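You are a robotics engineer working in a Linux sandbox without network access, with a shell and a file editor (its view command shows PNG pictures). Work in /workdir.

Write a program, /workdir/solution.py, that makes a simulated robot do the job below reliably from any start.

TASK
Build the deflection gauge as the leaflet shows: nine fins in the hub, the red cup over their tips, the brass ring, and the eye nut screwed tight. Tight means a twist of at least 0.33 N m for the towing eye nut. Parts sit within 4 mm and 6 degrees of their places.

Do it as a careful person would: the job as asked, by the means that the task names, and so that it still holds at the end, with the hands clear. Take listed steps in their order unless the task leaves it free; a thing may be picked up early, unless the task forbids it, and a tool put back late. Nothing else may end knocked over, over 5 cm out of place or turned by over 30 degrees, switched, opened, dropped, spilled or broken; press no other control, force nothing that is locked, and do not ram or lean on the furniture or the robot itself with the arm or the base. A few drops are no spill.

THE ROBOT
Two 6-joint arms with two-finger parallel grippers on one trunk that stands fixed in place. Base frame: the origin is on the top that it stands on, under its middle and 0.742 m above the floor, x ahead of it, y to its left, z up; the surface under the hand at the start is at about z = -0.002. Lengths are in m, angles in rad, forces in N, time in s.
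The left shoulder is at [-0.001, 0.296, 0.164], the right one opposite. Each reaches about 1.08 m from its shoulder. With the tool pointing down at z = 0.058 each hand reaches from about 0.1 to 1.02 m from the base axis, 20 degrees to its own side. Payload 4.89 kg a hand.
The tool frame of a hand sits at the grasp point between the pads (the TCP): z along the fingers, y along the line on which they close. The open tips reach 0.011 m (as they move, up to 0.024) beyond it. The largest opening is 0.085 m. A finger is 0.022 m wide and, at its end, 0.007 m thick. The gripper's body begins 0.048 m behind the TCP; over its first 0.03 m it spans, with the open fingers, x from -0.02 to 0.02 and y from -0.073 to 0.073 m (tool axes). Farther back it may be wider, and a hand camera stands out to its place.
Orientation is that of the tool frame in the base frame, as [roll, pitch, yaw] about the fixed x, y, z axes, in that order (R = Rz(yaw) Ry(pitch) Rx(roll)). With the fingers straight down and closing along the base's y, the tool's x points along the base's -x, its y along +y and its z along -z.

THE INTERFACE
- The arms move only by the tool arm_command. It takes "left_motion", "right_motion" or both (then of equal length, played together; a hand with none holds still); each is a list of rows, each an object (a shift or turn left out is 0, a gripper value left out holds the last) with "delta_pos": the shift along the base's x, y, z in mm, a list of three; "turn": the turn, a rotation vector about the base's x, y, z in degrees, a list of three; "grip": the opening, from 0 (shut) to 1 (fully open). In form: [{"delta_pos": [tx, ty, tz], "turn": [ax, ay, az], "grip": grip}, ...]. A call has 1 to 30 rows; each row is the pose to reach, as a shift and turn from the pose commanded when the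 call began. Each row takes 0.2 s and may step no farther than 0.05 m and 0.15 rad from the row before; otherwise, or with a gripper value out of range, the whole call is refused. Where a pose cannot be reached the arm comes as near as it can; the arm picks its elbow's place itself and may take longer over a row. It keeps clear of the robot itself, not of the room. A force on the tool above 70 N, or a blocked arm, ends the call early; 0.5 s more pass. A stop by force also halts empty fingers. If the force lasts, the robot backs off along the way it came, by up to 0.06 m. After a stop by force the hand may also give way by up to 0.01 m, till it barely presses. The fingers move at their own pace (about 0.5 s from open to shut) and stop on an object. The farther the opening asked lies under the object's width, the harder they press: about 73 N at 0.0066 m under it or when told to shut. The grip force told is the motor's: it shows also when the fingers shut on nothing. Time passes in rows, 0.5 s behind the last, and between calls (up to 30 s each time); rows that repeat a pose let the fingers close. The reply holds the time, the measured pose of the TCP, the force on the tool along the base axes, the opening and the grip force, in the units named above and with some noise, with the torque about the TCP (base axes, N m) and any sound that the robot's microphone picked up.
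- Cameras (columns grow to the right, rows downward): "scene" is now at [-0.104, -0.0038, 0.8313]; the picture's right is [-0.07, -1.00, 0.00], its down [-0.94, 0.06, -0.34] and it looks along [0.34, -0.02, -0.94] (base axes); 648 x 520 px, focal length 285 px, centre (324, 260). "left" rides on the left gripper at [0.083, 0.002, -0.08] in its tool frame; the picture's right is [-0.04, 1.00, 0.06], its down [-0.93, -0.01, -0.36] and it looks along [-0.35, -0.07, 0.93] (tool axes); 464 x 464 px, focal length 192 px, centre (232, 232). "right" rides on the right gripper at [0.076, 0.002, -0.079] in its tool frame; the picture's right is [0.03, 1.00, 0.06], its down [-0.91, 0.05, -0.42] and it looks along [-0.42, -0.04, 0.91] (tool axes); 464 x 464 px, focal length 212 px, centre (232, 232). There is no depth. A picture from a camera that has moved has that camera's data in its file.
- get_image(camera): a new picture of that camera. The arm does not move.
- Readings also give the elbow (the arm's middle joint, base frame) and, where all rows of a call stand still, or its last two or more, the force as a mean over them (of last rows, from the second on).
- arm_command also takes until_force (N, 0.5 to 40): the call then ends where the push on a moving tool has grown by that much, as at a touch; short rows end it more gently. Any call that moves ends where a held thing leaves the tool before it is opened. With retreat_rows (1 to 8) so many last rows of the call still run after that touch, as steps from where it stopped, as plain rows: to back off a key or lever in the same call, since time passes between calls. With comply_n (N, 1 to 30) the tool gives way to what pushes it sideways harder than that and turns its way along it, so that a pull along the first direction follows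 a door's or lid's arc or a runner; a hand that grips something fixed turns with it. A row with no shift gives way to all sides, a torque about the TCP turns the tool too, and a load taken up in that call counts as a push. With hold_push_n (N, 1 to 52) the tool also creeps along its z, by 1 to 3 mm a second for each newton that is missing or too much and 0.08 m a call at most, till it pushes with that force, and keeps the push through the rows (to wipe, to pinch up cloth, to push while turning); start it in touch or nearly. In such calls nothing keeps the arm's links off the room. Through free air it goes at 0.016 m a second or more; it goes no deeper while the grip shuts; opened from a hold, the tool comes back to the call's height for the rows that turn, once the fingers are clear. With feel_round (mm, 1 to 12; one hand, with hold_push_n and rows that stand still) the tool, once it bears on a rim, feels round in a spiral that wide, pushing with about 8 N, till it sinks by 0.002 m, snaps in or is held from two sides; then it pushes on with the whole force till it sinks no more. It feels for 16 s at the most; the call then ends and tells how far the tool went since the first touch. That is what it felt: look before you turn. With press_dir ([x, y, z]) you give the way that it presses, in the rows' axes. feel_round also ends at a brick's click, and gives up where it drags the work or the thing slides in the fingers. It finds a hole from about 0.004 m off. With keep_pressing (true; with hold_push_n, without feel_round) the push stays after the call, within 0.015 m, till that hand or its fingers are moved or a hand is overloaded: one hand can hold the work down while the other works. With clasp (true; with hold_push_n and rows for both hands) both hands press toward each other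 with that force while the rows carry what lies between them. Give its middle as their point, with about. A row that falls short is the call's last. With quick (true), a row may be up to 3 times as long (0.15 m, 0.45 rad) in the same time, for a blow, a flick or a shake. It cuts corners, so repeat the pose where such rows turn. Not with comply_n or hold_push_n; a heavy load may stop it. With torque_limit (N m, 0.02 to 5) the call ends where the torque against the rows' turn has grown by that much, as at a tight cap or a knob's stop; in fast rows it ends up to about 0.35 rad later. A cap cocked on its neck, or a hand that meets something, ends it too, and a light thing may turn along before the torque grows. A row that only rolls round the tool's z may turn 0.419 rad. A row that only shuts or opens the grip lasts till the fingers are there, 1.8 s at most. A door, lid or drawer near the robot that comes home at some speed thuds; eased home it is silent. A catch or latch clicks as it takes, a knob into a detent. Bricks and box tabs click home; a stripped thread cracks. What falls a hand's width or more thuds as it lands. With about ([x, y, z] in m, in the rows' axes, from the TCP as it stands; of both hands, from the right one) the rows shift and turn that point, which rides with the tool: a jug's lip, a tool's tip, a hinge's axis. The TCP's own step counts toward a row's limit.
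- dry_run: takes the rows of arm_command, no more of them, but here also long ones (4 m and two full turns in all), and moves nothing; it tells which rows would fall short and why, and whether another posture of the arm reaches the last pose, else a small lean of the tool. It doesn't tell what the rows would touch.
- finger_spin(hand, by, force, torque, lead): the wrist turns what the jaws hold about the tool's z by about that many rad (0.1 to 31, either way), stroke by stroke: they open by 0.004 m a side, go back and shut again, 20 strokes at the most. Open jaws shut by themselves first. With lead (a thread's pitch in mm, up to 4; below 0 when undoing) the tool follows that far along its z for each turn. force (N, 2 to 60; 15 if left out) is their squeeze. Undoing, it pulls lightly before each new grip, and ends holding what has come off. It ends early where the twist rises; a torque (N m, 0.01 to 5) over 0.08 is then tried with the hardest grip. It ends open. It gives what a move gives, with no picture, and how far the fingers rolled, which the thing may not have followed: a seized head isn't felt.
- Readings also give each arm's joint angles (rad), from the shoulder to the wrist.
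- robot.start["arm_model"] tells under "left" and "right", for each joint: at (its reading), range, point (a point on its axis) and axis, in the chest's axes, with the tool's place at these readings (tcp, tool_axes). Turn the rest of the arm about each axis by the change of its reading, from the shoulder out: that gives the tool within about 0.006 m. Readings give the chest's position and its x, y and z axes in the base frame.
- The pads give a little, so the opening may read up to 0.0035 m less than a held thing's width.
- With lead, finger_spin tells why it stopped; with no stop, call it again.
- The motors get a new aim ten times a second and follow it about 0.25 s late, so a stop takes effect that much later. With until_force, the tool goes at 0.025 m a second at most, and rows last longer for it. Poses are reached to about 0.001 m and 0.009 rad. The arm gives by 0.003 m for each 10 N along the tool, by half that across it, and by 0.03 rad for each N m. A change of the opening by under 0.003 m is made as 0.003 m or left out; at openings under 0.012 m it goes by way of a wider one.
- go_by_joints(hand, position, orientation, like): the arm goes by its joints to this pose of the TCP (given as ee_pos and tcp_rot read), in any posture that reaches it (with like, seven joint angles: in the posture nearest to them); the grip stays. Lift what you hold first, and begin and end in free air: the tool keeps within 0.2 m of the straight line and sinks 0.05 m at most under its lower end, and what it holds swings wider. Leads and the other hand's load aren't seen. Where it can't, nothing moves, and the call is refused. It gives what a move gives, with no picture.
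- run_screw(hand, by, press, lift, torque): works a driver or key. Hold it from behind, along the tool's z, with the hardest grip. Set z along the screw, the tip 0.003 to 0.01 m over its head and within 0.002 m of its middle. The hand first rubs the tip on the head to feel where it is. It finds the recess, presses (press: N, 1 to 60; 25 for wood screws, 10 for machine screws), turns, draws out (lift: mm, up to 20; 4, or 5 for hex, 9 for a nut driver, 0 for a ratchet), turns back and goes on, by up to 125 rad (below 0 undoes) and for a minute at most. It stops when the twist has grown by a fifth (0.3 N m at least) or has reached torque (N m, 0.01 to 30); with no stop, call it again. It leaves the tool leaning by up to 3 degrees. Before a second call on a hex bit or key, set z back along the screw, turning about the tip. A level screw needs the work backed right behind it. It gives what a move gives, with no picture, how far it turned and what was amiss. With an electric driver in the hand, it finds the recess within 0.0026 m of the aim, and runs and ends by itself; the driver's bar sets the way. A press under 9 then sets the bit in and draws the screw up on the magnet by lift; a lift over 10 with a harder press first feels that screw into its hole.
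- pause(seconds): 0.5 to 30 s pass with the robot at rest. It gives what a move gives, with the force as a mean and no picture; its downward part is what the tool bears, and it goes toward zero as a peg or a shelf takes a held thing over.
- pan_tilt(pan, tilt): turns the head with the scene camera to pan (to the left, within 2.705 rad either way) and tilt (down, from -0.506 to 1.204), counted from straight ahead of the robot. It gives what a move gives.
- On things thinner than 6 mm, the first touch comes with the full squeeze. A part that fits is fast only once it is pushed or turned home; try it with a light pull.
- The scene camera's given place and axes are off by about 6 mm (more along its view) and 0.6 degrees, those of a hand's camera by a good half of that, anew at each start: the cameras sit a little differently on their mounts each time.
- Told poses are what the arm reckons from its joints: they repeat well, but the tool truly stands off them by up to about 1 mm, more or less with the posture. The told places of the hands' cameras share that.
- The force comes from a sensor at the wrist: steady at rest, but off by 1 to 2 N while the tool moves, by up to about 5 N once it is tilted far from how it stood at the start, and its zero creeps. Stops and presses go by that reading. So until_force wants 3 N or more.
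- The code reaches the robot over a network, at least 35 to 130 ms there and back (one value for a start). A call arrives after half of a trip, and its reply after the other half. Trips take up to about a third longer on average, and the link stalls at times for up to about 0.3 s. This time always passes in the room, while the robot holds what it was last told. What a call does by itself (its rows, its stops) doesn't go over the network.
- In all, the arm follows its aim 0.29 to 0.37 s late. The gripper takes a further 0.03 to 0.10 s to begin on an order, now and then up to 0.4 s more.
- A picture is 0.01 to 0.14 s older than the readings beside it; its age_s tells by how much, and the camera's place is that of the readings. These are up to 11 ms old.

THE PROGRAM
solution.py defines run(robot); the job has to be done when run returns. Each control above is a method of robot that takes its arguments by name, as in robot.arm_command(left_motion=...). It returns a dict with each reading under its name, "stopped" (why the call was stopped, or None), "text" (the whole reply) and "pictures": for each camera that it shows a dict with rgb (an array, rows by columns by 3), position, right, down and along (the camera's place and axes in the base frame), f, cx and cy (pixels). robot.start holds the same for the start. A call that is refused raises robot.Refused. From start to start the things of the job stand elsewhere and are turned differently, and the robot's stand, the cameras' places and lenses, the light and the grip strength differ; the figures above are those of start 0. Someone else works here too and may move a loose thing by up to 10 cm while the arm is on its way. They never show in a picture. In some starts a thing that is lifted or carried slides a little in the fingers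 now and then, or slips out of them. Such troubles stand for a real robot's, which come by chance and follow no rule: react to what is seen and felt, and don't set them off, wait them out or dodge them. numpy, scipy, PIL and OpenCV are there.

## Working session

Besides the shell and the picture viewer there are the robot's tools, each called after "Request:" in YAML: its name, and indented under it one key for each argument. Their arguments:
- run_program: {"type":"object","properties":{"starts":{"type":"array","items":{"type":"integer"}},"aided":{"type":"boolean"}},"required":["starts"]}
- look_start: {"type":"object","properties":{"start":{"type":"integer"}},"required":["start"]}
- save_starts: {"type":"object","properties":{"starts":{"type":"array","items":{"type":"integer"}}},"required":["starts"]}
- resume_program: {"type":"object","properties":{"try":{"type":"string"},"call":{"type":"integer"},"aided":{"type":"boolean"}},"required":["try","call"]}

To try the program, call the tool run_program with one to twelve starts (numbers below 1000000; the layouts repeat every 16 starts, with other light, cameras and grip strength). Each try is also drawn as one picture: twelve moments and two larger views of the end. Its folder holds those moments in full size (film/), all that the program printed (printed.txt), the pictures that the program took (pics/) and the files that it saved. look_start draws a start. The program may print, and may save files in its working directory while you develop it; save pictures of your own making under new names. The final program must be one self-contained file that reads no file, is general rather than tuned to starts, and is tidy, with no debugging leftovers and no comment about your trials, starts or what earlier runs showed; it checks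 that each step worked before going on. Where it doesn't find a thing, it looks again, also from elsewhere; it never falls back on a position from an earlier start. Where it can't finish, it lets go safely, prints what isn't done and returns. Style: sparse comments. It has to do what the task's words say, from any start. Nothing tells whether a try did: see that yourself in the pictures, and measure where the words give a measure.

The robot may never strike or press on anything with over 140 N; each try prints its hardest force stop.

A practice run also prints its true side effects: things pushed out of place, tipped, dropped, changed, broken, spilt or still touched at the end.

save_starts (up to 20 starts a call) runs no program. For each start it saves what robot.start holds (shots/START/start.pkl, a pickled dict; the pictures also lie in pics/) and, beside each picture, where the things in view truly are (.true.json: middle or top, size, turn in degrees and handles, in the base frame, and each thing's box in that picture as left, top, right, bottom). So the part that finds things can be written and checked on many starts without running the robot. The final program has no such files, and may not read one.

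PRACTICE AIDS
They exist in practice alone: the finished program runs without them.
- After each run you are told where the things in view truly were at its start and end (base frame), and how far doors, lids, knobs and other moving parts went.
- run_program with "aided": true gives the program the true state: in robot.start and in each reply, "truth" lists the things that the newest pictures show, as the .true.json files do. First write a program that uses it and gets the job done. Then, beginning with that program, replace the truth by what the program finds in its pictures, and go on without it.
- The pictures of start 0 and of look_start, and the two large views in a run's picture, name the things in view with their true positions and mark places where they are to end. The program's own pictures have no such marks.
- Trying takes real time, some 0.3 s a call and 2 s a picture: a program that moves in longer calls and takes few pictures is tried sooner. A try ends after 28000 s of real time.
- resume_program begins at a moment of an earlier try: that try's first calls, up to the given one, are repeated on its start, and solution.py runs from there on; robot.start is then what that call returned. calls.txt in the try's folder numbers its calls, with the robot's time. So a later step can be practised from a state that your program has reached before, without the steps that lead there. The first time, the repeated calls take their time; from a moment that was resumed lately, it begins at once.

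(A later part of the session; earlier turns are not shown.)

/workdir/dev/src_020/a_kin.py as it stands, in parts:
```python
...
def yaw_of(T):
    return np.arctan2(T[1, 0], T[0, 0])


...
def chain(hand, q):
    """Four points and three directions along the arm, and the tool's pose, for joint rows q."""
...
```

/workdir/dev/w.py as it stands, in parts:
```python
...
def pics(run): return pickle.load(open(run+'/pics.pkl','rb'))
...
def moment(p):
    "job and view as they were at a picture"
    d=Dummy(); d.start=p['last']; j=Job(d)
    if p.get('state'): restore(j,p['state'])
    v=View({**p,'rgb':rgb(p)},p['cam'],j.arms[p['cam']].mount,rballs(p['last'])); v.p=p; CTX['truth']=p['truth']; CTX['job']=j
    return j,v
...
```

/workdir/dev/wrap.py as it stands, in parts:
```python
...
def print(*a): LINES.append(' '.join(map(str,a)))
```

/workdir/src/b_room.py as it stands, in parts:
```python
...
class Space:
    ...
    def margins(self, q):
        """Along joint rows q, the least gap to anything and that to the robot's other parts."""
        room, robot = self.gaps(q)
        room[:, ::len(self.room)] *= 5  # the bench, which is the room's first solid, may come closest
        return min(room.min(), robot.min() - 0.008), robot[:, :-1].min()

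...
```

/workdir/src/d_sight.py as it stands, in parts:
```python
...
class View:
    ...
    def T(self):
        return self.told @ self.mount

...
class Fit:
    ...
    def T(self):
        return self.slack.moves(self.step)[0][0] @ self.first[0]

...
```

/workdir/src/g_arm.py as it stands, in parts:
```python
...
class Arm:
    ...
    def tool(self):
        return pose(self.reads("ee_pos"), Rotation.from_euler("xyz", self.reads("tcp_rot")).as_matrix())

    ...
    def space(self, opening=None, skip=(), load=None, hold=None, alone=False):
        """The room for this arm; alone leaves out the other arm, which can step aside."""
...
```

Request:
run_program:
  starts: [20,22,23,24,25,26,27,29,30,31]
  aided: true

```text
start 20: the program ran to its end; ended at 1025 s after 464 calls; force stops 0; side effects: none; picture: runs/022_start20/film.png
truly, at the start (base frame, m): gauge hub and shaft middle [0.13, 0.126, 0.088], turned 2.0 degrees; gauge fin middle [0.183, -0.15, 0.072], turned -140.0 degrees; gauge fin middle [0.158, -0.12, 0.072], turned -140.0 degrees; gauge fin middle [0.133, -0.091, 0.072], turned -140.0 degrees; gauge fin middle [0.107, -0.061, 0.072], turned -140.0 degrees; gauge fin middle [0.082, -0.032, 0.072], turned -140.0 degrees; gauge fin middle [0.202, 0.248, 0.072], turned 177.0 degrees; gauge fin middle [0.205, 0.286, 0.072], turned 177.0 degrees; gauge fin middle [0.207, 0.325, 0.072], turned 177.0 degrees; gauge fin middle [0.209, 0.364, 0.072], turned 177.0 degrees; red fin cup middle [0.092, 0.293, 0.007], turned -133.0 degrees; brass thrust ring middle [0.268, -0.088, -0.002], turned 0.0 degrees; towing eye nut middle [0.062, -0.241, 0.003], turned -142.0 degrees; leaflet middle [0.458, 0.065, 0.134], turned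 -96.0 degrees; wooden fin holder middle [0.22, 0.305, 0.008], turned 87.0 degrees; wooden fin holder middle [0.143, -0.082, 0.008], turned 130.0 degrees
truly, at the end (base frame, m): gauge hub and shaft middle [0.129, 0.126, 0.088], turned 0.0 degrees; gauge fin middle [0.128, 0.086, 0.072], turned -91.0 degrees; gauge fin middle [0.103, 0.096, 0.072], turned -130.0 degrees; gauge fin middle [0.09, 0.119, 0.072], turned -170.0 degrees; gauge fin middle [0.167, 0.118, 0.072], turned -11.0 degrees; gauge fin middle [0.142, 0.162, 0.072], turned 70.0 degrees; gauge fin middle [0.116, 0.163, 0.072], turned 109.0 degrees; gauge fin middle [0.095, 0.146, 0.072], turned 150.0 degrees; gauge fin middle [0.154, 0.096, 0.072], turned -50.0 degrees; gauge fin middle [0.163, 0.146, 0.072], turned 32.0 degrees; red fin cup middle [0.129, 0.125, 0.147], turned -81.0 degrees; brass thrust ring middle [0.129, 0.125, 0.166], turned 29.0 degrees; towing eye nut middle [0.129, 0.126, 0.198], turned -149.0 degrees; leaflet middle [0.458, 0.065, 0.134], turned -96.0 degrees; wooden fin holder middle [0.22, 0.305, 0.008], turned 87.0 degrees; wooden fin holder middle [0.143, -0.082, 0.008], turned 130.0 degrees
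 455 1010.4 DONE

start 22: the program ran to its end; ended at 863 s after 383 calls; force stops 0; side effects: none; picture: runs/022_start22/film.png
truly, at the start (base frame, m): gauge hub and shaft middle [0.207, 0.122, 0.105], turned 71.0 degrees; gauge fin middle [0.21, 0.408, 0.087], turned 3.0 degrees; gauge fin middle [0.213, 0.363, 0.087], turned 3.0 degrees; gauge fin middle [0.215, 0.318, 0.087], turned 3.0 degrees; gauge fin middle [0.217, 0.273, 0.087], turned 3.0 degrees; gauge fin middle [0.22, 0.228, 0.087], turned 3.0 degrees; gauge fin middle [0.266, -0.071, 0.087], turned 15.0 degrees; gauge fin middle [0.277, -0.115, 0.087], turned 15.0 degrees; gauge fin middle [0.289, -0.158, 0.087], turned 15.0 degrees; gauge fin middle [0.3, -0.202, 0.087], turned 15.0 degrees; red fin cup middle [0.03, 0.171, 0.011], turned 136.0 degrees; brass thrust ring middle [0.0, -0.192, 0.001], turned 108.0 degrees; towing eye nut middle [0.118, -0.151, 0.006], turned -145.0 degrees; duct tape middle [0.571, -0.315, 0.018], turned -29.0 degrees; leaflet middle [0.45, 0.137, 0.119], turned -97.0 degrees; wooden fin holder middle [0.267, -0.141, 0.012], turned -75.0 degrees
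truly, at the end (base frame, m): gauge hub and shaft middle [0.207, 0.124, 0.105], turned 69.0 degrees; gauge fin middle [0.229, 0.084, 0.087], turned -60.0 degrees; gauge fin middle [0.198, 0.079, 0.087], turned -102.0 degrees; gauge fin middle [0.171, 0.095, 0.087], turned -141.0 degrees; gauge fin middle [0.161, 0.125, 0.087], turned 178.0 degrees; gauge fin middle [0.232, 0.163, 0.087], turned 58.0 degrees; gauge fin middle [0.2, 0.17, 0.087], turned 98.0 degrees; gauge fin middle [0.172, 0.154, 0.087], turned 139.0 degrees; gauge fin middle [0.25, 0.106, 0.087], turned -22.0 degrees; gauge fin middle [0.251, 0.138, 0.087], turned 18.0 degrees; red fin cup middle [0.207, 0.124, 0.175], turned 18.0 degrees; brass thrust ring middle [0.207, 0.123, 0.196], turned -34.0 degrees; towing eye nut middle [0.207, 0.124, 0.233], turned 96.0 degrees; leaflet middle [0.45, 0.137, 0.119], turned -97.0 degrees; wooden fin holder middle [0.267, -0.14, 0.012], turned -75.0 degrees; wooden fin holder middle [0.199, 0.317, 0.012], turned -87.0 degrees
Trouble: the eye nut binds above its seat.
Trouble: the eye nut binds above its seat.
Trouble: the eye nut binds above its seat.
Trouble: the eye nut binds above its seat.
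Trouble: the eye nut binds above its seat.
Trouble: the eye nut binds above its seat.  375  849.9 FAILED seating the eye nut on the ring

start 23: the program ran to its end; ended at 1212 s after 630 calls; force stops 0; side effects: none; picture: runs/022_start23/film.png
truly, at the start (base frame, m): gauge hub and shaft middle [0.091, 0.19, 0.103], turned 115.0 degrees; gauge fin middle [0.237, 0.521, 0.084], turned -14.0 degrees; gauge fin middle [0.226, 0.477, 0.084], turned -14.0 degrees; gauge fin middle [0.215, 0.433, 0.084], turned -14.0 degrees; gauge fin middle [0.205, 0.39, 0.084], turned -14.0 degrees; gauge fin middle [0.194, 0.346, 0.084], turned -14.0 degrees; gauge fin middle [0.154, 0.0, 0.084], turned -2.0 degrees; gauge fin middle [0.152, -0.044, 0.084], turned -2.0 degrees; gauge fin middle [0.15, -0.089, 0.084], turned -2.0 degrees; gauge fin middle [0.148, -0.134, 0.084], turned -2.0 degrees; red fin cup middle [0.037, 0.297, 0.01], turned 89.0 degrees; brass thrust ring middle [-0.004, -0.137, -0.001], turned -33.0 degrees; towing eye nut middle [0.295, -0.047, 0.004], turned 103.0 degrees; duct tape middle [0.552, -0.25, 0.017], turned -121.0 degrees; lid middle [0.597, -0.666, 0.138], turned -70.0 degrees; penetrating oil can middle [0.597, -0.666, 0.07], turned -70.0 degrees
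truly, at the end (base frame, m): gauge hub and shaft middle [0.153, 0.111, 0.103], turned 110.0 degrees; gauge fin middle [0.117, 0.081, 0.084], turned -140.0 degrees; gauge fin middle [0.177, 0.071, 0.084], turned -57.0 degrees; gauge fin middle [0.144, 0.065, 0.084], turned -102.0 degrees; gauge fin middle [0.106, 0.111, 0.084], turned 180.0 degrees; gauge fin middle [0.117, 0.141, 0.084], turned 140.0 degrees; gauge fin middle [0.196, 0.095, 0.084], turned -20.0 degrees; gauge fin middle [0.196, 0.126, 0.084], turned 20.0 degrees; gauge fin middle [0.145, 0.156, 0.084], turned 100.0 degrees; gauge fin middle [0.176, 0.151, 0.084], turned 60.0 degrees; red fin cup middle [0.152, 0.11, 0.172], turned -8.0 degrees; brass thrust ring middle [0.152, 0.11, 0.193], turned -61.0 degrees; towing eye nut middle [0.153, 0.111, 0.23], turned 32.0 degrees; wooden fin holder middle [0.135, -0.066, 0.011], turned -92.0 degrees; leaflet middle [0.433, 0.23, 0.123], turned -91.0 degrees
Trouble: the red cup does not go into its place.
Trouble: the red cup does not go into its place.
Trouble: the eye nut binds above its seat.
Trouble: the eye nut binds above its seat.
Trouble: the eye nut binds above its seat.
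Trouble: the eye nut binds above its seat.
Trouble: the eye nut binds above its seat.
Trouble: the eye nut binds above its seat.  622 1199.2 FAILED seating the eye nut on the ring

start 24: the program ran to its end; ended at 674 s after 353 calls; force stops 0; side effects: none; picture: runs/022_start24/film.png
truly, at the start (base frame, m): gauge hub and shaft middle [0.115, -0.025, 0.096], turned -175.0 degrees; gauge fin middle [0.237, -0.029, 0.08], turned 5.0 degrees; gauge fin middle [0.241, -0.069, 0.08], turned 5.0 degrees; gauge fin middle [0.244, -0.109, 0.08], turned 5.0 degrees; gauge fin middle [0.248, -0.149, 0.08], turned 5.0 degrees; gauge fin middle [0.252, -0.189, 0.08], turned 5.0 degrees; gauge fin middle [0.188, 0.287, 0.08], turned -11.0 degrees; gauge fin middle [0.18, 0.247, 0.08], turned -11.0 degrees; gauge fin middle [0.173, 0.208, 0.08], turned -11.0 degrees; gauge fin middle [0.165, 0.168, 0.08], turned -11.0 degrees; red fin cup middle [-0.058, 0.208, 0.012], turned 100.0 degrees; brass thrust ring middle [0.309, -0.255, 0.003], turned -51.0 degrees; towing eye nut middle [0.159, -0.285, 0.008], turned 86.0 degrees; leaflet middle [0.432, 0.079, 0.139], turned -87.0 degrees; duct tape middle [0.562, -0.381, 0.022], turned -133.0 degrees
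truly, at the end (base frame, m): gauge hub and shaft middle [0.18, 0.059, 0.096], turned -175.0 degrees; gauge fin middle [0.218, 0.041, 0.08], turned -25.0 degrees; gauge fin middle [0.204, 0.094, 0.08], turned 55.0 degrees; gauge fin middle [0.145, 0.036, 0.08], turned -145.0 degrees; gauge fin middle [0.169, 0.019, 0.08], turned -105.0 degrees; gauge fin middle [0.197, 0.021, 0.08], turned -65.0 degrees; gauge fin middle [0.138, 0.063, 0.08], turned 175.0 degrees; gauge fin middle [0.151, 0.088, 0.08], turned 135.0 degrees; gauge fin middle [0.176, 0.101, 0.08], turned 95.0 degrees; gauge fin middle [0.22, 0.07, 0.08], turned 16.0 degrees; red fin cup middle [0.18, 0.059, 0.158], turned 115.0 degrees; brass thrust ring middle [0.341, -0.3, 0.003], turned 69.0 degrees; towing eye nut middle [0.159, -0.285, 0.008], turned 86.0 degrees; leaflet middle [0.432, 0.079, 0.139], turned -87.0 degrees; duct tape middle [0.562, -0.381, 0.022], turned -133.0 degrees; wooden fin holder middle [0.23, -0.11, 0.013], turned -85.0 degrees
Trouble: the left arm was held up on its way.
Trouble: the left arm was held up on its way.
Trouble: the left arm was held up on its way.
Trouble: the left arm was held up on its way.
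Trouble: the left arm was held up on its way.
Trouble: the left arm was held up on its way.  343  646.1 FAILED the brass ring

start 25: the program ran to its end; ended at 742 s after 382 calls; force stops 0; side effects: none; picture: runs/022_start25/film.png
truly, at the start (base frame, m): gauge hub and shaft middle [0.113, 0.0, 0.096], turned 178.0 degrees; gauge fin middle [0.246, -0.368, 0.079], turned 178.0 degrees; gauge fin middle [0.247, -0.328, 0.079], turned 178.0 degrees; gauge fin middle [0.248, -0.288, 0.079], turned 178.0 degrees; gauge fin middle [0.249, -0.248, 0.079], turned 178.0 degrees; gauge fin middle [0.25, -0.207, 0.079], turned -179.0 degrees; gauge fin middle [0.198, 0.042, 0.079], turned -172.0 degrees; gauge fin middle [0.193, 0.082, 0.079], turned -172.0 degrees; gauge fin middle [0.187, 0.121, 0.079], turned -172.0 degrees; gauge fin middle [0.182, 0.161, 0.079], turned -172.0 degrees; red fin cup middle [0.011, 0.207, 0.012], turned 173.0 degrees; brass thrust ring middle [-0.022, -0.152, 0.003], turned 87.0 degrees; leaflet middle [0.481, -0.038, 0.132], turned -94.0 degrees; duct tape middle [0.581, -0.453, 0.023], turned -69.0 degrees; wooden fin holder middle [0.204, 0.103, 0.013], turned 98.0 degrees; wooden fin holder middle [0.262, -0.288, 0.013], turned 88.0 degrees
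truly, at the end (base frame, m): gauge hub and shaft middle [0.179, -0.06, 0.096], turned 178.0 degrees; gauge fin middle [0.181, -0.018, 0.079], turned 88.0 degrees; gauge fin middle [0.206, -0.029, 0.079], turned 47.0 degrees; gauge fin middle [0.219, -0.054, 0.079], turned 8.0 degrees; gauge fin middle [0.163, -0.098, 0.079], turned -112.0 degrees; gauge fin middle [0.143, -0.079, 0.079], turned -152.0 degrees; gauge fin middle [0.154, -0.027, 0.079], turned 127.0 degrees; gauge fin middle [0.138, -0.051, 0.079], turned 168.0 degrees; gauge fin middle [0.192, -0.099, 0.079], turned -72.0 degrees; gauge fin middle [0.214, -0.081, 0.079], turned -32.0 degrees; red fin cup middle [0.179, -0.06, 0.158], turned 45.0 degrees; brass thrust ring middle [0.179, -0.059, 0.177], turned 27.0 degrees; towing eye nut middle [0.143, -0.312, 0.007], turned 119.0 degrees; wooden fin holder middle [0.204, 0.104, 0.013], turned 98.0 degrees; leaflet middle [0.481, -0.038, 0.132], turned -94.0 degrees; wooden fin holder middle [0.262, -0.288, 0.013], turned 88.0 degrees
Trouble: no hand can get at the eye nut.
Trouble: no hand can get at the eye nut.
Trouble: no hand can get at the eye nut.
Trouble: no hand can get at the eye nut.
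Trouble: no hand can get at the eye nut.
Trouble: no hand can get at the eye nut.  380  714.2 FAILED tightening the eye nut

start 26: the program ran to its end; ended at 633 s after 289 calls; force stops 0; side effects: none; picture: runs/022_start26/film.png
truly, at the start (base frame, m): 
truly, at the end (base frame, m): gauge hub and shaft middle [0.19, -0.01, 0.1], turned 59.0 degrees; gauge fin middle [0.42, 0.216, -0.003], turned 119.0 degrees; gauge fin middle [0.229, -0.033, 0.082], turned -31.0 degrees; gauge fin middle [0.146, -0.002, 0.082], turned 170.0 degrees; gauge fin middle [0.191, 0.035, 0.082], turned 89.0 degrees; gauge fin middle [0.22, 0.024, 0.082], turned 49.0 degrees; gauge fin middle [0.162, 0.024, 0.082], turned 129.0 degrees; gauge fin middle [0.152, -0.032, 0.082], turned -150.0 degrees; gauge fin middle [0.206, -0.052, 0.082], turned -70.0 degrees; gauge fin middle [0.175, -0.052, 0.082], turned -110.0 degrees; red fin cup middle [-0.018, 0.196, 0.01], turned -56.0 degrees; brass thrust ring middle [0.081, -0.233, -0.001], turned 16.0 degrees; towing eye nut middle [0.045, -0.103, 0.004], turned -74.0 degrees; leaflet middle [0.465, -0.061, 0.13], turned -95.0 degrees; wooden fin holder middle [0.25, 0.169, 0.011], turned -98.0 degrees
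Trouble: the fin slipped out of the fingers.
Trouble: no hand can get at the fin.
Trouble: no hand can get at the fin.
Trouble: no hand can get at the fin.
Trouble: no hand can get at the fin.
Trouble: no hand can get at the fin.  287  608.6 FAILED fin 9

start 27: the program ran to its end; ended at 898 s after 409 calls; force stops 0; side effects: none; picture: runs/022_start27/film.png
truly, at the start (base frame, m): 
truly, at the end (base frame, m): gauge hub and shaft middle [0.179, 0.041, 0.094], turned 60.0 degrees; gauge fin middle [0.194, 0.003, 0.077], turned -67.0 degrees; gauge fin middle [0.144, 0.02, 0.077], turned -149.0 degrees; gauge fin middle [0.165, 0.002, 0.077], turned -109.0 degrees; gauge fin middle [0.139, 0.048, 0.077], turned 171.0 degrees; gauge fin middle [0.153, 0.073, 0.077], turned 129.0 degrees; gauge fin middle [0.214, 0.021, 0.077], turned -30.0 degrees; gauge fin middle [0.219, 0.048, 0.077], turned 10.0 degrees; gauge fin middle [0.205, 0.072, 0.077], turned 50.0 degrees; gauge fin middle [0.18, 0.082, 0.077], turned 90.0 degrees; red fin cup middle [0.179, 0.041, 0.155], turned 80.0 degrees; brass thrust ring middle [0.179, 0.041, 0.174], turned 164.0 degrees; towing eye nut middle [0.179, 0.041, 0.207], turned 31.0 degrees; leaflet middle [0.456, 0.031, 0.14], turned -87.0 degrees; wooden fin holder middle [0.176, -0.167, 0.012], turned -91.0 degrees
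 401  886.0 DONE

start 29: the program ran to its end; ended at 1070 s after 516 calls; force stops 0; side effects: none; picture: runs/022_start29/film.png
truly, at the start (base frame, m): gauge hub and shaft middle [0.214, 0.124, 0.091], turned -102.0 degrees; gauge fin middle [0.279, -0.231, 0.075], turned -143.0 degrees; gauge fin middle [0.255, -0.199, 0.075], turned -143.0 degrees; gauge fin middle [0.224, -0.159, 0.075], turned -143.0 degrees; gauge fin middle [0.208, -0.137, 0.075], turned -143.0 degrees; gauge fin middle [0.185, -0.106, 0.075], turned -143.0 degrees; gauge fin middle [0.029, 0.085, 0.075], turned 166.0 degrees; gauge fin middle [0.038, 0.123, 0.075], turned 166.0 degrees; gauge fin middle [0.047, 0.161, 0.075], turned 166.0 degrees; gauge fin middle [0.056, 0.199, 0.075], turned 166.0 degrees; red fin cup middle [0.164, -0.035, 0.01], turned 22.0 degrees; brass thrust ring middle [0.179, 0.286, 0.001], turned 159.0 degrees; towing eye nut middle [0.319, 0.195, 0.005], turned 67.0 degrees
truly, at the end (base frame, m): gauge hub and shaft middle [0.2, 0.11, 0.091], turned -112.0 degrees; gauge fin middle [0.239, 0.108, 0.075], turned -2.0 degrees; gauge fin middle [0.231, 0.134, 0.075], turned 38.0 degrees; gauge fin middle [0.163, 0.126, 0.075], turned 157.0 degrees; gauge fin middle [0.182, 0.146, 0.075], turned 117.0 degrees; gauge fin middle [0.209, 0.149, 0.075], turned 77.0 degrees; gauge fin middle [0.161, 0.099, 0.075], turned -164.0 degrees; gauge fin middle [0.204, 0.07, 0.075], turned -83.0 degrees; gauge fin middle [0.177, 0.077, 0.075], turned -123.0 degrees; gauge fin middle [0.229, 0.084, 0.075], turned -39.0 degrees; red fin cup middle [0.2, 0.11, 0.151], turned 15.0 degrees; brass thrust ring middle [0.199, 0.11, 0.169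], turned 130.0 degrees; towing eye nut middle [0.199, 0.11, 0.202], turned 87.0 degrees; wooden fin holder middle [0.056, 0.137, 0.011], turned 76.0 degrees; wooden fin holder middle [0.24, -0.156, 0.011], turned 127.0 degrees
Trouble: the fin is no longer where it was.
Trouble: the fingers did not get hold of the brass ring.
Trouble: the brass ring is no longer where it was.
Trouble: the fin has shifted.
 508 1057.0 DONE

start 30: the program ran to its end; ended at 982 s after 446 calls; force stops 0; side effects: none; picture: runs/022_start30/film.png
truly, at the start (base frame, m): gauge hub and shaft middle [0.184, 0.007, 0.099], turned 113.0 degrees; gauge fin middle [0.179, 0.326, 0.081], turned -9.0 degrees; gauge fin middle [0.172, 0.283, 0.081], turned -9.0 degrees; gauge fin middle [0.165, 0.24, 0.081], turned -9.0 degrees; gauge fin middle [0.159, 0.198, 0.081], turned -9.0 degrees; gauge fin middle [0.152, 0.155, 0.081], turned -9.0 degrees; gauge fin middle [0.254, -0.201, 0.081], turned -7.0 degrees; gauge fin middle [0.249, -0.244, 0.081], turned -7.0 degrees; gauge fin middle [0.244, -0.287, 0.081], turned -7.0 degrees; gauge fin middle [0.239, -0.33, 0.081], turned -7.0 degrees; red fin cup middle [-0.045, 0.213, 0.009], turned 0.0 degrees; brass thrust ring middle [0.018, -0.243, -0.002], turned 0.0 degrees; towing eye nut middle [0.026, -0.156, 0.004], turned 129.0 degrees; leaflet middle [0.421, 0.042, 0.134], turned -93.0 degrees; duct tape middle [0.527, -0.451, 0.016], turned -111.0 degrees; wooden fin holder middle [0.231, -0.264, 0.01], turned -97.0 degrees
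truly, at the end (base frame, m): gauge hub and shaft middle [0.192, 0.011, 0.099], turned 110.0 degrees; gauge fin middle [0.233, 0.025, 0.081], turned 20.0 degrees; gauge fin middle [0.233, -0.004, 0.081], turned -20.0 degrees; gauge fin middle [0.214, -0.027, 0.081], turned -57.0 degrees; gauge fin middle [0.184, 0.054, 0.081], turned 99.0 degrees; gauge fin middle [0.214, 0.048, 0.081], turned 60.0 degrees; gauge fin middle [0.158, 0.039, 0.081], turned 140.0 degrees; gauge fin middle [0.148, 0.011, 0.081], turned 180.0 degrees; gauge fin middle [0.158, -0.018, 0.081], turned -140.0 degrees; gauge fin middle [0.184, -0.033, 0.081], turned -100.0 degrees; red fin cup middle [0.191, 0.01, 0.166], turned -28.0 degrees; brass thrust ring middle [0.191, 0.01, 0.186], turned 17.0 degrees; towing eye nut middle [0.192, 0.011, 0.222], turned 33.0 degrees; leaflet middle [0.421, 0.042, 0.134], turned -93.0 degrees; wooden fin holder middle [0.231, -0.264, 0.01], turned -97.0 degrees
Trouble: the eye nut has shifted.
 437  967.9 DONE

start 31: the program ran to its end; ended at 955 s after 439 calls; force stops 0; side effects: none; picture: runs/022_start31/film.png
truly, at the start (base frame, m): 
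truly, at the end (base frame, m): gauge hub and shaft middle [0.178, 0.022, 0.091], turned 158.0 degrees; gauge fin middle [0.177, -0.018, 0.075], turned -93.0 degrees; gauge fin middle [0.203, -0.009, 0.075], turned -52.0 degrees; gauge fin middle [0.152, -0.007, 0.075], turned -132.0 degrees; gauge fin middle [0.139, 0.017, 0.075], turned -173.0 degrees; gauge fin middle [0.144, 0.043, 0.075], turned 148.0 degrees; gauge fin middle [0.217, 0.013, 0.075], turned -13.0 degrees; gauge fin middle [0.213, 0.04, 0.075], turned 28.0 degrees; gauge fin middle [0.192, 0.059, 0.075], turned 71.0 degrees; gauge fin middle [0.166, 0.059, 0.075], turned 108.0 degrees; red fin cup middle [0.179, 0.022, 0.151], turned 144.0 degrees; brass thrust ring middle [0.179, 0.022, 0.169], turned -12.0 degrees; towing eye nut middle [0.178, 0.022, 0.201], turned -78.0 degrees; wooden fin holder middle [0.195, 0.299, 0.011], turned -92.0 degrees; leaflet middle [0.44, -0.086, 0.133], turned -91.0 degrees
Trouble: the eye nut binds above its seat.
Trouble: the eye nut binds above its seat.
Trouble: the eye nut binds above its seat.
Trouble: the eye nut binds above its seat.
Trouble: the eye nut binds above its seat.
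Trouble: the eye nut binds above its seat.  431  941.1 FAILED seating the eye nut on the ring
```

```bash
cd /workdir && for s in 22 31; do grep -A60 "STEP tightening" runs/022_start$s/log.txt | grep "roll\|lower\|hold\|trim\|slid\|sight hub" | cut -c1-150 | sed 's/  */ /g'; echo; done; for s in 20 23 27 29 30; do grep "roll" runs/022_start$s/log.txt | tail -1 | cut -c1-150| sed 's/  */ /g'; done
```

```text
 293 597.6 slid pic 54 score 0.50 n 85 [-1.7 0. 0.4] [-0. 1. -0.] TRUE-own [-1.2 -0.1 0.7] tilt 26/25
 293 597.6 hold right by right [-1.7 0. 0.4] [0. 1. 0.] TRUE-own [-0. -0.1 0.3] tilt 26/24
 307 625.0 sight hub True worth 0.56 pic 56 score 0.70 n 33 [-0.2 -0.6 -0.1] [0. 0. 0.1] TRUE-own [ 0.1 -0.6 -1.4] tilt 0/0
 307 625.0 slid pic 56 score 0.63 n 60 [-0.2 -0.9 0.7] [ 0.2 0. -0. ] TRUE-own [-0.3 0.2 0.4] tilt 1/0
 307 625.0 trim left pic 56 score 0.61 n 57 [-0.2 -0.4 -0. ] [-0. 0. -0.] TRUE-own [-0.1 0.7 0.5] tilt 1/0
 309 630.1 lower 11.0 stop True F [-0.1 3.4 -0.5] M [-10.9 -3.4 -2. ]
 310 636.1 roll 2.74 True h 10.1 F [-1.9 5.4 2. ] M [-0.07 0. 0.03] w 10.2
 311 642.1 roll 2.74 True h 9.0 F [-0.2 2.2 4.9] M [-0.03 0.11 0.05] w 10.2
 317 651.0 sight hub True worth 0.62 pic 57 score 0.59 n 73 [ 0.8 1.6 -0.3] [ 0. 0. -0.7] TRUE-own [-0.4 -1.2 -1.2] tilt 0/0
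 325 677.2 roll 3.14 True h 12.0 F [-2.6 1.3 0.5] M [-0.12 0.28 0.04] w 10.2
 330 696.1 roll 3.13 True h 10.9 F [-3.6 -0.8 0.8] M [-0.16 -0.05 0.04] w 10.2
 335 715.1 roll 3.14 True h 10.3 F [ 1.2 0.5 -0.3] M [-0.03 0.14 0.04] w 10.2
 340 733.9 roll 3.14 True h 9.4 F [0.5 1.3 0.7] M [-0.13 0.03 0.02] w 10.2
 345 752.7 roll 3.14 True h 8.9 F [ 0.6 1.4 -0.3] M [-0.14 0.04 0.03] w 10.2
 350 771.7 roll 3.14 True h 7.6 F [0.8 1.7 0.4] M [-0.18 0.09 0.01] w 10.2
 355 790.5 roll 3.14 True h 7.0 F [ 0.1 1.2 -0.5] M [-0.07 -0.01 0.01] w 10.2
 360 809.4 roll 3.14 True h 6.0 F [0. 1.5 0.4] M [-0.07 -0.05 0. ] w 10.2
 365 828.2 roll 3.14 True h 5.3 F [-0.2 1.7 0.4] M [-0.15 -0.05 0. ] w 10.2
 370 842.9 roll 3.14 False h 4.9 F [-0.3 0.8 0.1] M [-0.06 -0.06 -0.25] w 10.2
 371 844.3 roll 0.05 True h 4.9 F [-0.3 0.4 -0.2] M [-0.09 -0.02 0.2 ] w 10.2
 372 845.7 roll 0.05 True h 4.9 F [-0.3 0.2 0.3] M [-0.1 0.02 0.35] w 10.2
 373 847.1 roll 0.05 True h 4.9 F [0.5 1.4 0.1] M [-0.18 0. 0.43] w 10.2
 374 848.5 roll 0.05 True h 4.9 F [0.8 1.9 0.3] M [-0.45 -0.21 0.48] w 10.9
 375 849.9 roll 0.05 True h 4.9 F [ 3.8 2.1 -0.1] M [-0.13 0.04 0.6 ] w 10.9

 332 629.8 slid pic 59 score 0.53 n 79 [-1.5 0.5 1. ] [ 0.2 0.9 -0. ] TRUE-own [-0.7 0. 2. ] tilt 33/33
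 332 629.8 hold left by left [-1.5 0.4 1. ] [ 0.2 0.9 -0. ] TRUE-own [ 0.4 -0.3 1. ] tilt 33/32
 346 656.9 sight hub True worth 0.59 pic 61 score 0.57 n 40 [-1.1 0.1 0.1] [ 0. 0. -0.2] TRUE-own [ 0.8 -0. -0.1] tilt 0/0
 346 656.9 slid pic 61 score 0.64 n 46 [ 0. -0. 0.3] [-0.5 0. -0. ] TRUE-own [-0.2 0.3 0.9] tilt 0/0
 346 656.9 trim right pic 61 score 0.64 n 47 [ 0. -0. 0.] [-0. 0. -0.] TRUE-own [-0.2 0.3 0.9] tilt 0/0
 348 661.3 lower 11.6 stop True F [ 0.2 1.4 -0.5] M [-13.4 0.8 -0. ]
 349 667.3 roll 2.75 True h 10.7 F [-0.1 -0.3 6. ] M [ 0.03 -0.11 0.05] w 8.7
 350 673.2 roll 2.75 True h 9.9 F [0.1 1.4 5.8] M [-0.6 0.13 0.03] w 8.7
 355 679.7 sight hub True worth 0.54 pic 62 score 0.54 n 79 [-1.5 1.3 0.6] [0. 0. 1.2] TRUE-own [ 1.6 1.4 -0.7] tilt 1/0
 363 705.2 roll 3.14 True h 13.1 F [0.8 6.2 1.3] M [0.18 0.12 0.04] w 9.2
 368 724.9 roll 3.14 True h 12.5 F [1. 5.3 1.4] M [0.26 0.15 0.03] w 9.2
 373 744.3 roll 3.14 True h 11.7 F [1.7 5.5 0.8] M [0.29 0.12 0.05] w 9.2
 378 763.6 roll 3.14 True h 10.9 F [1.9 6.3 0.9] M [0.19 0.07 0.05] w 9.2
 383 782.9 roll 3.14 True h 10.8 F [2.3 5.7 1.3] M [0.26 0.09 0.03] w 8.7
 388 802.3 roll 3.14 True h 9.9 F [2.3 5.4 2.1] M [0.21 0.13 0.03] w 9.2
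 393 821.8 roll 3.14 True h 9.0 F [1.8 5.1 1.9] M [0.22 0.08 0.03] w 8.7
 398 841.1 roll 3.14 True h 8.2 F [2. 4.5 1.6] M [0.25 0.13 0.05] w 8.7
 403 860.5 roll 3.14 True h 7.1 F [2.5 4.9 0.6] M [0.24 0.2 0.05] w 8.7
 408 880.0 roll 3.14 True h 6.7 F [1.7 4.7 1.9] M [0.24 0.17 0.04] w 8.7
 413 899.3 roll 3.14 True h 6.6 F [2. 5. 1.5] M [0.16 0.18 0.03] w 8.7
 418 917.0 roll 3.14 False h 6.3 F [1.6 2.9 0.7] M [-0.15 0.22 -0.16] w 8.7
 423 930.5 roll 0.05 True h 6.6 F [1.4 0.8 0. ] M [-0.05 0.01 0.19] w 9.2
 424 931.8 roll 0.05 True h 6.7 F [0.4 1.7 0. ] M [-0.06 0.14 0.18] w 9.2
 425 933.1 roll 0.05 True h 6.6 F [0.2 0.7 0.6] M [-0.08 0.08 0.18] w 9.2
 426 934.4 roll 0.05 True h 6.7 F [0.1 1.3 0.3] M [-0.12 0.15 0.35] w 9.2
 427 935.8 roll 0.05 True h 6.5 F [-0.2 3.1 0.5] M [-0.01 0.07 0.37] w 9.2
 428 937.1 roll 0.05 True h 6.6 F [-0.4 2.8 0.7] M [-0.07 0.3 0.38] w 9.2
 429 938.4 roll 0.05 True h 6.6 F [-0.5 3. 0.7] M [-0.17 0.2 0.48] w 9.2
 430 939.8 roll 0.05 True h 6.6 F [-0.4 3. 1.1] M [-0.25 0.29 0.54] w 9.2
 431 941.1 roll 0.05 True h 6.6 F [-1.2 3.2 -0.1] M [0.21 0.43 0.65] w 9.7

 455 1010.4 roll 0.05 True h 1.8 F [ 0.8 6.2 -0.1] M [0.04 0.13 0.63] w 9.2
 622 1199.2 roll 0.05 True h 5.3 F [2.9 5.7 2.4] M [-0.01 0.03 0.84] w 10.4
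 401 886.0 roll 0.05 True h 2.2 F [3.3 1.4 0.5] M [ 0.09 -0.03 0.69] w 9.2
 508 1057.0 roll 0.05 True h 0.9 F [3.6 1.8 0.1] M [-0.01 0.06 0.63] w 8.7
 437 967.9 roll 0.05 True h 3.4 F [1. 4.4 0.7] M [-0.12 0.13 0.57] w 9.9
```

```bash
cd /workdir && ls runs/022_start22; sed -n '311,314p' runs/022_start22/calls.txt | cut -c1-400; grep -n "^ 31[0-9]\|^ 32[0-5]" runs/022_start22/log.txt | cut -c1-220; export OMP_NUM_THREADS=1; cat > dev/t1.py <<'E'
exec(open('dev/w.py').read())
P=pics('runs/022_start22')
for k in (56,57): print(P[k]['n'],{a:b for a,b in P[k]['last'].items() if a in('left_ee_pos','left_contact_force','left_grasp_force')})
E
python dev/t1.py
```

```text
calls.txt
film
film.png
log.txt
pics
pics.pkl
printed.txt
solution.py
state.pkl
311 642.1 s arm_command
312 644.5 s arm_command
313 644.8 s dry_run
314 647.2 s arm_command
118: 310  636.1   roll 2.74 True h 10.1 F [-1.9  5.4  2. ] M [-0.07  0.    0.03] w 10.2
119: 311  642.1   roll 2.74 True h 9.0 F [-0.2  2.2  4.9] M [-0.03  0.11  0.05] w 10.2
120: 317  651.0   sight hub True worth 0.62 pic 57 score 0.59 n 73 [ 0.8  1.6 -0.3] [ 0.   0.  -0.7] TRUE-own [-0.4 -1.2 -1.2] tilt 0/0
121: 320  657.6  take right fin True cost 0.00 [0.2286 0.0861 0.0926] w 5.8/5.2 F [ 0.   2.1 -0.8] 33.7
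122: 325  677.2   roll 3.14 True h 12.0 F [-2.6  1.3  0.5] M [-0.12  0.28  0.04] w 10.2
307 {'left_ee_pos': [0.207, 0.1236, 0.2943], 'left_contact_force': [0.4, 0.7, -1.2], 'left_grasp_force': 35.7}
317 {'left_ee_pos': [0.2062, 0.1235, 0.2596], 'left_contact_force': [0.6, -0.2, -13.9], 'left_grasp_force': 35.2}
```

```bash
cd /workdir && grep -A75 "STEP the red cup" runs/022_start23/log.txt | grep -v "look\|until" | cut -c1-150 | sed 's/  */ /g' | head -42; echo; grep -A30 "STEP the brass" runs/022_start24/log.txt | cut -c1-260 | sed 's/  */ /g' | head -16
```

```text
 243 478.2 STEP the red cup cpu 44
 248 486.9 DRY right hand would fall short: row 19, 20, 21, 22, 23, 24, 25, 26, 27 (row 19: the arm would meet the other arm; short by 0.003 m and
 248 486.9 take right red cup False cost 0.00 [0.0377 0.296 0.0086] w 16.8/36.5 F [-0.4 -0.5 0.2] 0.1
 249 486.9 DRY right hand would fall short: row 19, 20, 21, 22, 23, 24, 25, 26, 27 (row 19: the arm would meet the other arm; short by 0.014 m and
 249 486.9 take right red cup False cost 0.00 [0.0377 0.296 0.0086] w 16.8/36.5 F [-0.4 -0.5 0.2] 0.1
 250 486.9 DRY right hand would fall short: row 19, 20, 21, 22, 23, 24, 25, 26, 27 (row 19: the arm would meet the other arm; short by 0.017 m and
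 250 486.9 take right red cup False cost 0.00 [0.0377 0.296 0.0086] w 16.8/36.5 F [-0.4 -0.5 0.2] 0.1
 251 486.9 DRY right hand would fall short: row 20, 21, 22, 23, 24, 25, 26, 27, 28 (row 20: the arm would meet the other arm; short by 0.013 m and
 251 486.9 take right red cup False cost 0.00 [0.0377 0.296 0.0086] w 16.8/36.5 F [-0.4 -0.5 0.2] 0.1
 256 493.6 sight red cup True worth 0.98 pic 46 score 0.74 n 115 [-0.1 -1. 0.3] [ 0. 0. -0.] TRUE-own [-0.5 2. -0.2] tilt 0/0
 259 499.7 take left red cup True cost 0.90 [0.0375 0.295 0.0089] w 36.0/36.5 F [ 1.2 2. -2.3] 62.2
 265 508.0 sight hub True worth 0.55 pic 47 score 0.46 n 9 [-0.4 1. 0.1] [ 0. 0. -0.2] TRUE-own [ 0. -0.1 -2.5] tilt 0/0
 265 508.0 slid pic 47 score 0.49 n 80 [-2.1 -6.5 -3.8] [-11.3 3. 0. ] TRUE-own [-2. -3.1 -1.2] tilt 18/0
 268 514.5 slid pic 48 score 0.36 n 107 [-1.5 -7.6 -6.5] [-3.2 0.9 -0. ] TRUE-own [-1.9 -3.2 -1.3] tilt 18/0
 268 514.5 hold left by right [-2. -7.5 -6.5] [-3.2 0.9 0. ] TRUE-own [-0.2 3.1 5.4] tilt 18/3
 273 519.8 sight hub True worth 0.49 pic 49 score 0.42 n 11 [ 0.1 -0.5 -0. ] [0. 0. 0.1] TRUE-own [-0. 0.4 -2.5] tilt 0/0
 273 519.8 trim left pic 49 score 0.23 n 80 [-0. 0.7 0.2] [0. 0. 0.] TRUE-own [-0.3 1.9 5.6] tilt 15/0
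 275 526.7 lower 16.8 stop True F [-0.5 0. -0.5] M [ 21.3 -20.8 -10.8]
 278 531.0 lower 14.4 stop True F [ 0.6 -0.8 1. ] M [ 21.1 -14.1 -0.9]
 281 535.1 lower 14.6 stop True F [-1.2 0.3 -0.2] M [ 22.2 -21.2 -9.9]
 284 539.9 lower 10.9 stop True F [-0.5 0.7 1.9] M [ 16.3 -22. -9.9]
 287 544.0 lower 10.8 stop True F [ 2.7 0.8 -1.4] M [ 10. -21.2 -9.1]
 290 548.1 lower 10.9 stop True F [ 2.4 4. -0.8] M [ 19.4 -20.1 -7.9]
 296 557.7 slid pic 50 score 0.34 n 96 [-0.6 -1.6 2.5] [-7.1 1.9 -0. ] TRUE-own [0.3 2. 5.5] tilt 15/0
 296 557.7 hold left by right [0. 0. 0.] [0. 0. 0.] TRUE-own [0.3 2. 5.5] tilt 15/0
 299 559.3 sight hub True worth 0.55 pic 51 score 0.65 n 10 [ 0.6 -0.2 -0. ] [ 0. 0. -0.3] TRUE-own [-0.6 0.6 -2.5] tilt 0/0
 299 559.3 trim left pic 51 score 0.33 n 79 [-0.2 0.4 0.2] [0. 0. 0.] TRUE-own [0.6 1.4 4.7] tilt 14/0
 301 566.3 lower 15.3 stop True F [-1.3 -3.9 0.1] M [ 26.2 -17.3 -5.9]
 304 571.1 lower 11.2 stop True F [-0.5 -2.5 0.6] M [ 13. -14.8 -4. ]
 307 575.2 lower 11.1 stop True F [1.5 4.3 0.6] M [ 13.4 -11.6 -5.1]
 310 579.4 lower 11.0 stop True F [-0.1 0.3 1.7] M [ 20.1 -16. -3. ]
 313 583.4 lower 11.0 stop True F [-0. 0.2 1.1] M [ 27. -20.3 -7. ]
 315 585.8 lower 13.7 stop True F [ 0.4 0. -0.5] M [ 26.8 -11.1 -2.2]
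 321 592.6 slid pic 52 score 0.33 n 93 [-0.4 -1.5 2.3] [-6.2 1.7 -0. ] TRUE-own [-0. 1.4 4.9] tilt 15/0
 321 592.6 hold left by right [0. 0. 0.] [0. 0. 0.] TRUE-own [-0. 1.4 4.9] tilt 15/0
 324 594.2 sight hub True worth 0.55 pic 53 score 0.70 n 8 [-0.4 0.3 0. ] [ 0. 0. -0.1] TRUE-own [-0.2 0.3 -2.5] tilt 0/0
 324 594.2 trim left pic 53 score 0.30 n 79 [0. 0.3 0.3] [0. 0. 0.] TRUE-own [-0.4 1.1 4.6] tilt 15/0
 326 601.5 lower 11.3 stop True F [-0.2 0.1 1.8] M [ 20.2 -13.6 -2.8]
 328 603.8 lower 13.6 stop True F [-0.4 -1. -0.6] M [ 21. -23.9 -10.9]
 331 608.0 lower 13.1 stop True F [-0.4 -0.5 0.1] M [ 20. -19. -8.9]
 333 610.4 lower 15.9 stop True F [ 0.3 -0.9 -0. ] M [ 31.3 -11. 1.1]
 336 615.4 lower 11.2 stop True F [-1. 0.8 1.5] M [ 23.5 -20.6 -7.1]

 301 598.6 STEP the brass ring cpu 49
 306 606.8 sight brass ring True worth 0.97 pic 55 score 0.80 n 101 [-0.3 -0.1 -0. ] [ 0. 0. -0.] TRUE-own [ 0.6 -0.3 0.9] tilt 0/0
 309 613.2 take right brass ring True cost 0.00 [ 0.3087 -0.2542 0.0021] w 34.6/34.5 F [ 0. -0.1 0.6] 71.9
 315 621.9 sight hub True worth 0.66 pic 56 score 0.57 n 34 [-0.1 0.3 -0. ] [ 0. 0. -0.3] TRUE-own [ 0.3 -0.6 -0.8] tilt 0/0
 315 621.9 slid pic 56 score 0.63 n 98 [-1.5 1.1 -2.1] [ 1.6 2.7 -0. ] TRUE-own [ 0.1 -0.5 1. ] tilt 0/0
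 318 626.0 NOTE the left wrist leant on something, up to 88 N | hardest press of base, trunk or arm so far: 68 N | stops so far: 1 | stopped in row 7 (left hand): the arm was blocked; the commanded pose is now the measured one
Trouble: the left arm was held up on its way.
 320 627.9 NOTE the left wrist leant on something, up to 9 N | hardest press of base, trunk or arm so far: 68 N | stops so far: 1
 321 629.4 sight hub True worth 0.65 pic 57 score 0.64 n 33 [-0.1 -0.1 -0.1] [0. 0. 0.1] TRUE-own [ 0.4 -0.4 -0.8] tilt 0/0
 321 629.4 slid pic 57 score 0.62 n 100 [-1.6 1.1 -2.4] [ 1.5 2.6 -0. ] TRUE-own [-0.4 0.1 0.9] tilt 0/0
 323 629.4 NOTE the left wrist leant on something, up to 42 N | hardest press of base, trunk or arm so far: 68 N | stops so far: 2 | stopped in row 3 (left hand): the arm was blocked; the commanded pose is now the measured one
Trouble: the left arm was held up on its way.
 325 631.2 NOTE the left wrist leant on something, up to 23 N | hardest press of base, trunk or arm so far: 68 N | stops so far: 2
 326 632.8 sight hub True worth 0.65 pic 58 score 0.61 n 34 [0. 0. 0.1] [ 0. 0. -0.1] TRUE-own [ 0.4 -0.5 -0.8] tilt 0/0
 326 632.8 slid pic 58 score 0.62 n 99 [-1.5 1.1 -2.2] [ 1.5 2.5 -0. ] TRUE-own [-0.4 0.2 0.9] tilt 0/0
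 328 632.8 NOTE the left wrist leant on something, up to 58 N | hardest press of base, trunk or arm so far: 68 N | stops so far: 3 | stopped in row 2 (left hand): the arm was blocked; the commanded pose is now the measured one
```

```bash
cd /workdir && export OMP_NUM_THREADS=1; cat > dev/t1.py <<'E'
exec(open('dev/w.py').read())
P=pics('runs/022_start24')
for k in (56,57,58):
    j,v=moment(P[k]); a=j.arms['left']; print(P[k]['n'],a.joints,a.tool[:3,3],a.tool[:3,2],chain('left',a.joints)[0][0][1:4].round(3).tolist(),a.space().margins(a.joints))
print([(t.name,t.T[:3,3],t.size,np.degrees(yaw_of(t.T))) for t in j.things if t.name=='leaflet'],[x for p in P for x in p['truth'] if x['name']=='leaflet'][:1])
E
python dev/t1.py; ls runs/022_start24/film
```

```text
315 [-1.201  0.     1.1    1.1    1.571 -0.668] [0.3479 0.7906 0.5248] [ 0.0003 -0.0005 -1.    ] [[0.06, 0.42, 0.589], [0.186, 0.746, 0.767], [0.347, 0.791, 0.767]] (np.float64(0.08901404285430908), np.float64(0.1849212819337845))
321 [-0.127  0.106  1.031  1.012  1.529  0.099] [0.5446 0.337  0.4986] [-0.1187 -0.0577 -0.9913] [[0.105, 0.426, 0.587], [0.457, 0.471, 0.751], [0.573, 0.35, 0.739]] (np.float64(0.08004759430885315), np.float64(0.11239329087734223))
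326 [-0.119  0.108  1.028  1.     1.524  0.12 ] [0.5419 0.331  0.4983] [-0.1289 -0.0641 -0.9896] [[0.105, 0.425, 0.587], [0.458, 0.468, 0.752], [0.573, 0.346, 0.738]] (np.float64(0.07989589303731919), np.float64(0.1124876003265381))
[('leaflet', array([ 0.4326,  0.0808, -0.0023]), np.float64(1.0525207475189988), np.float64(2.996073531024855))] [{'name': 'leaflet', 'centre': [0.432, 0.079, 0.139], 'size': [0.446, 0.204, 0.281], 'yaw': -87.0, 'tilt': 0, 'foot_top_z': [-0.002, 0.28]}]
00_0s.png
01_26s.png
02_55s.png
03_105s.png
04_134s.png
05_169s.png
06_214s.png
07_269s.png
08_334s.png
09_439s.png
10_549s.png
11_674s.png
```

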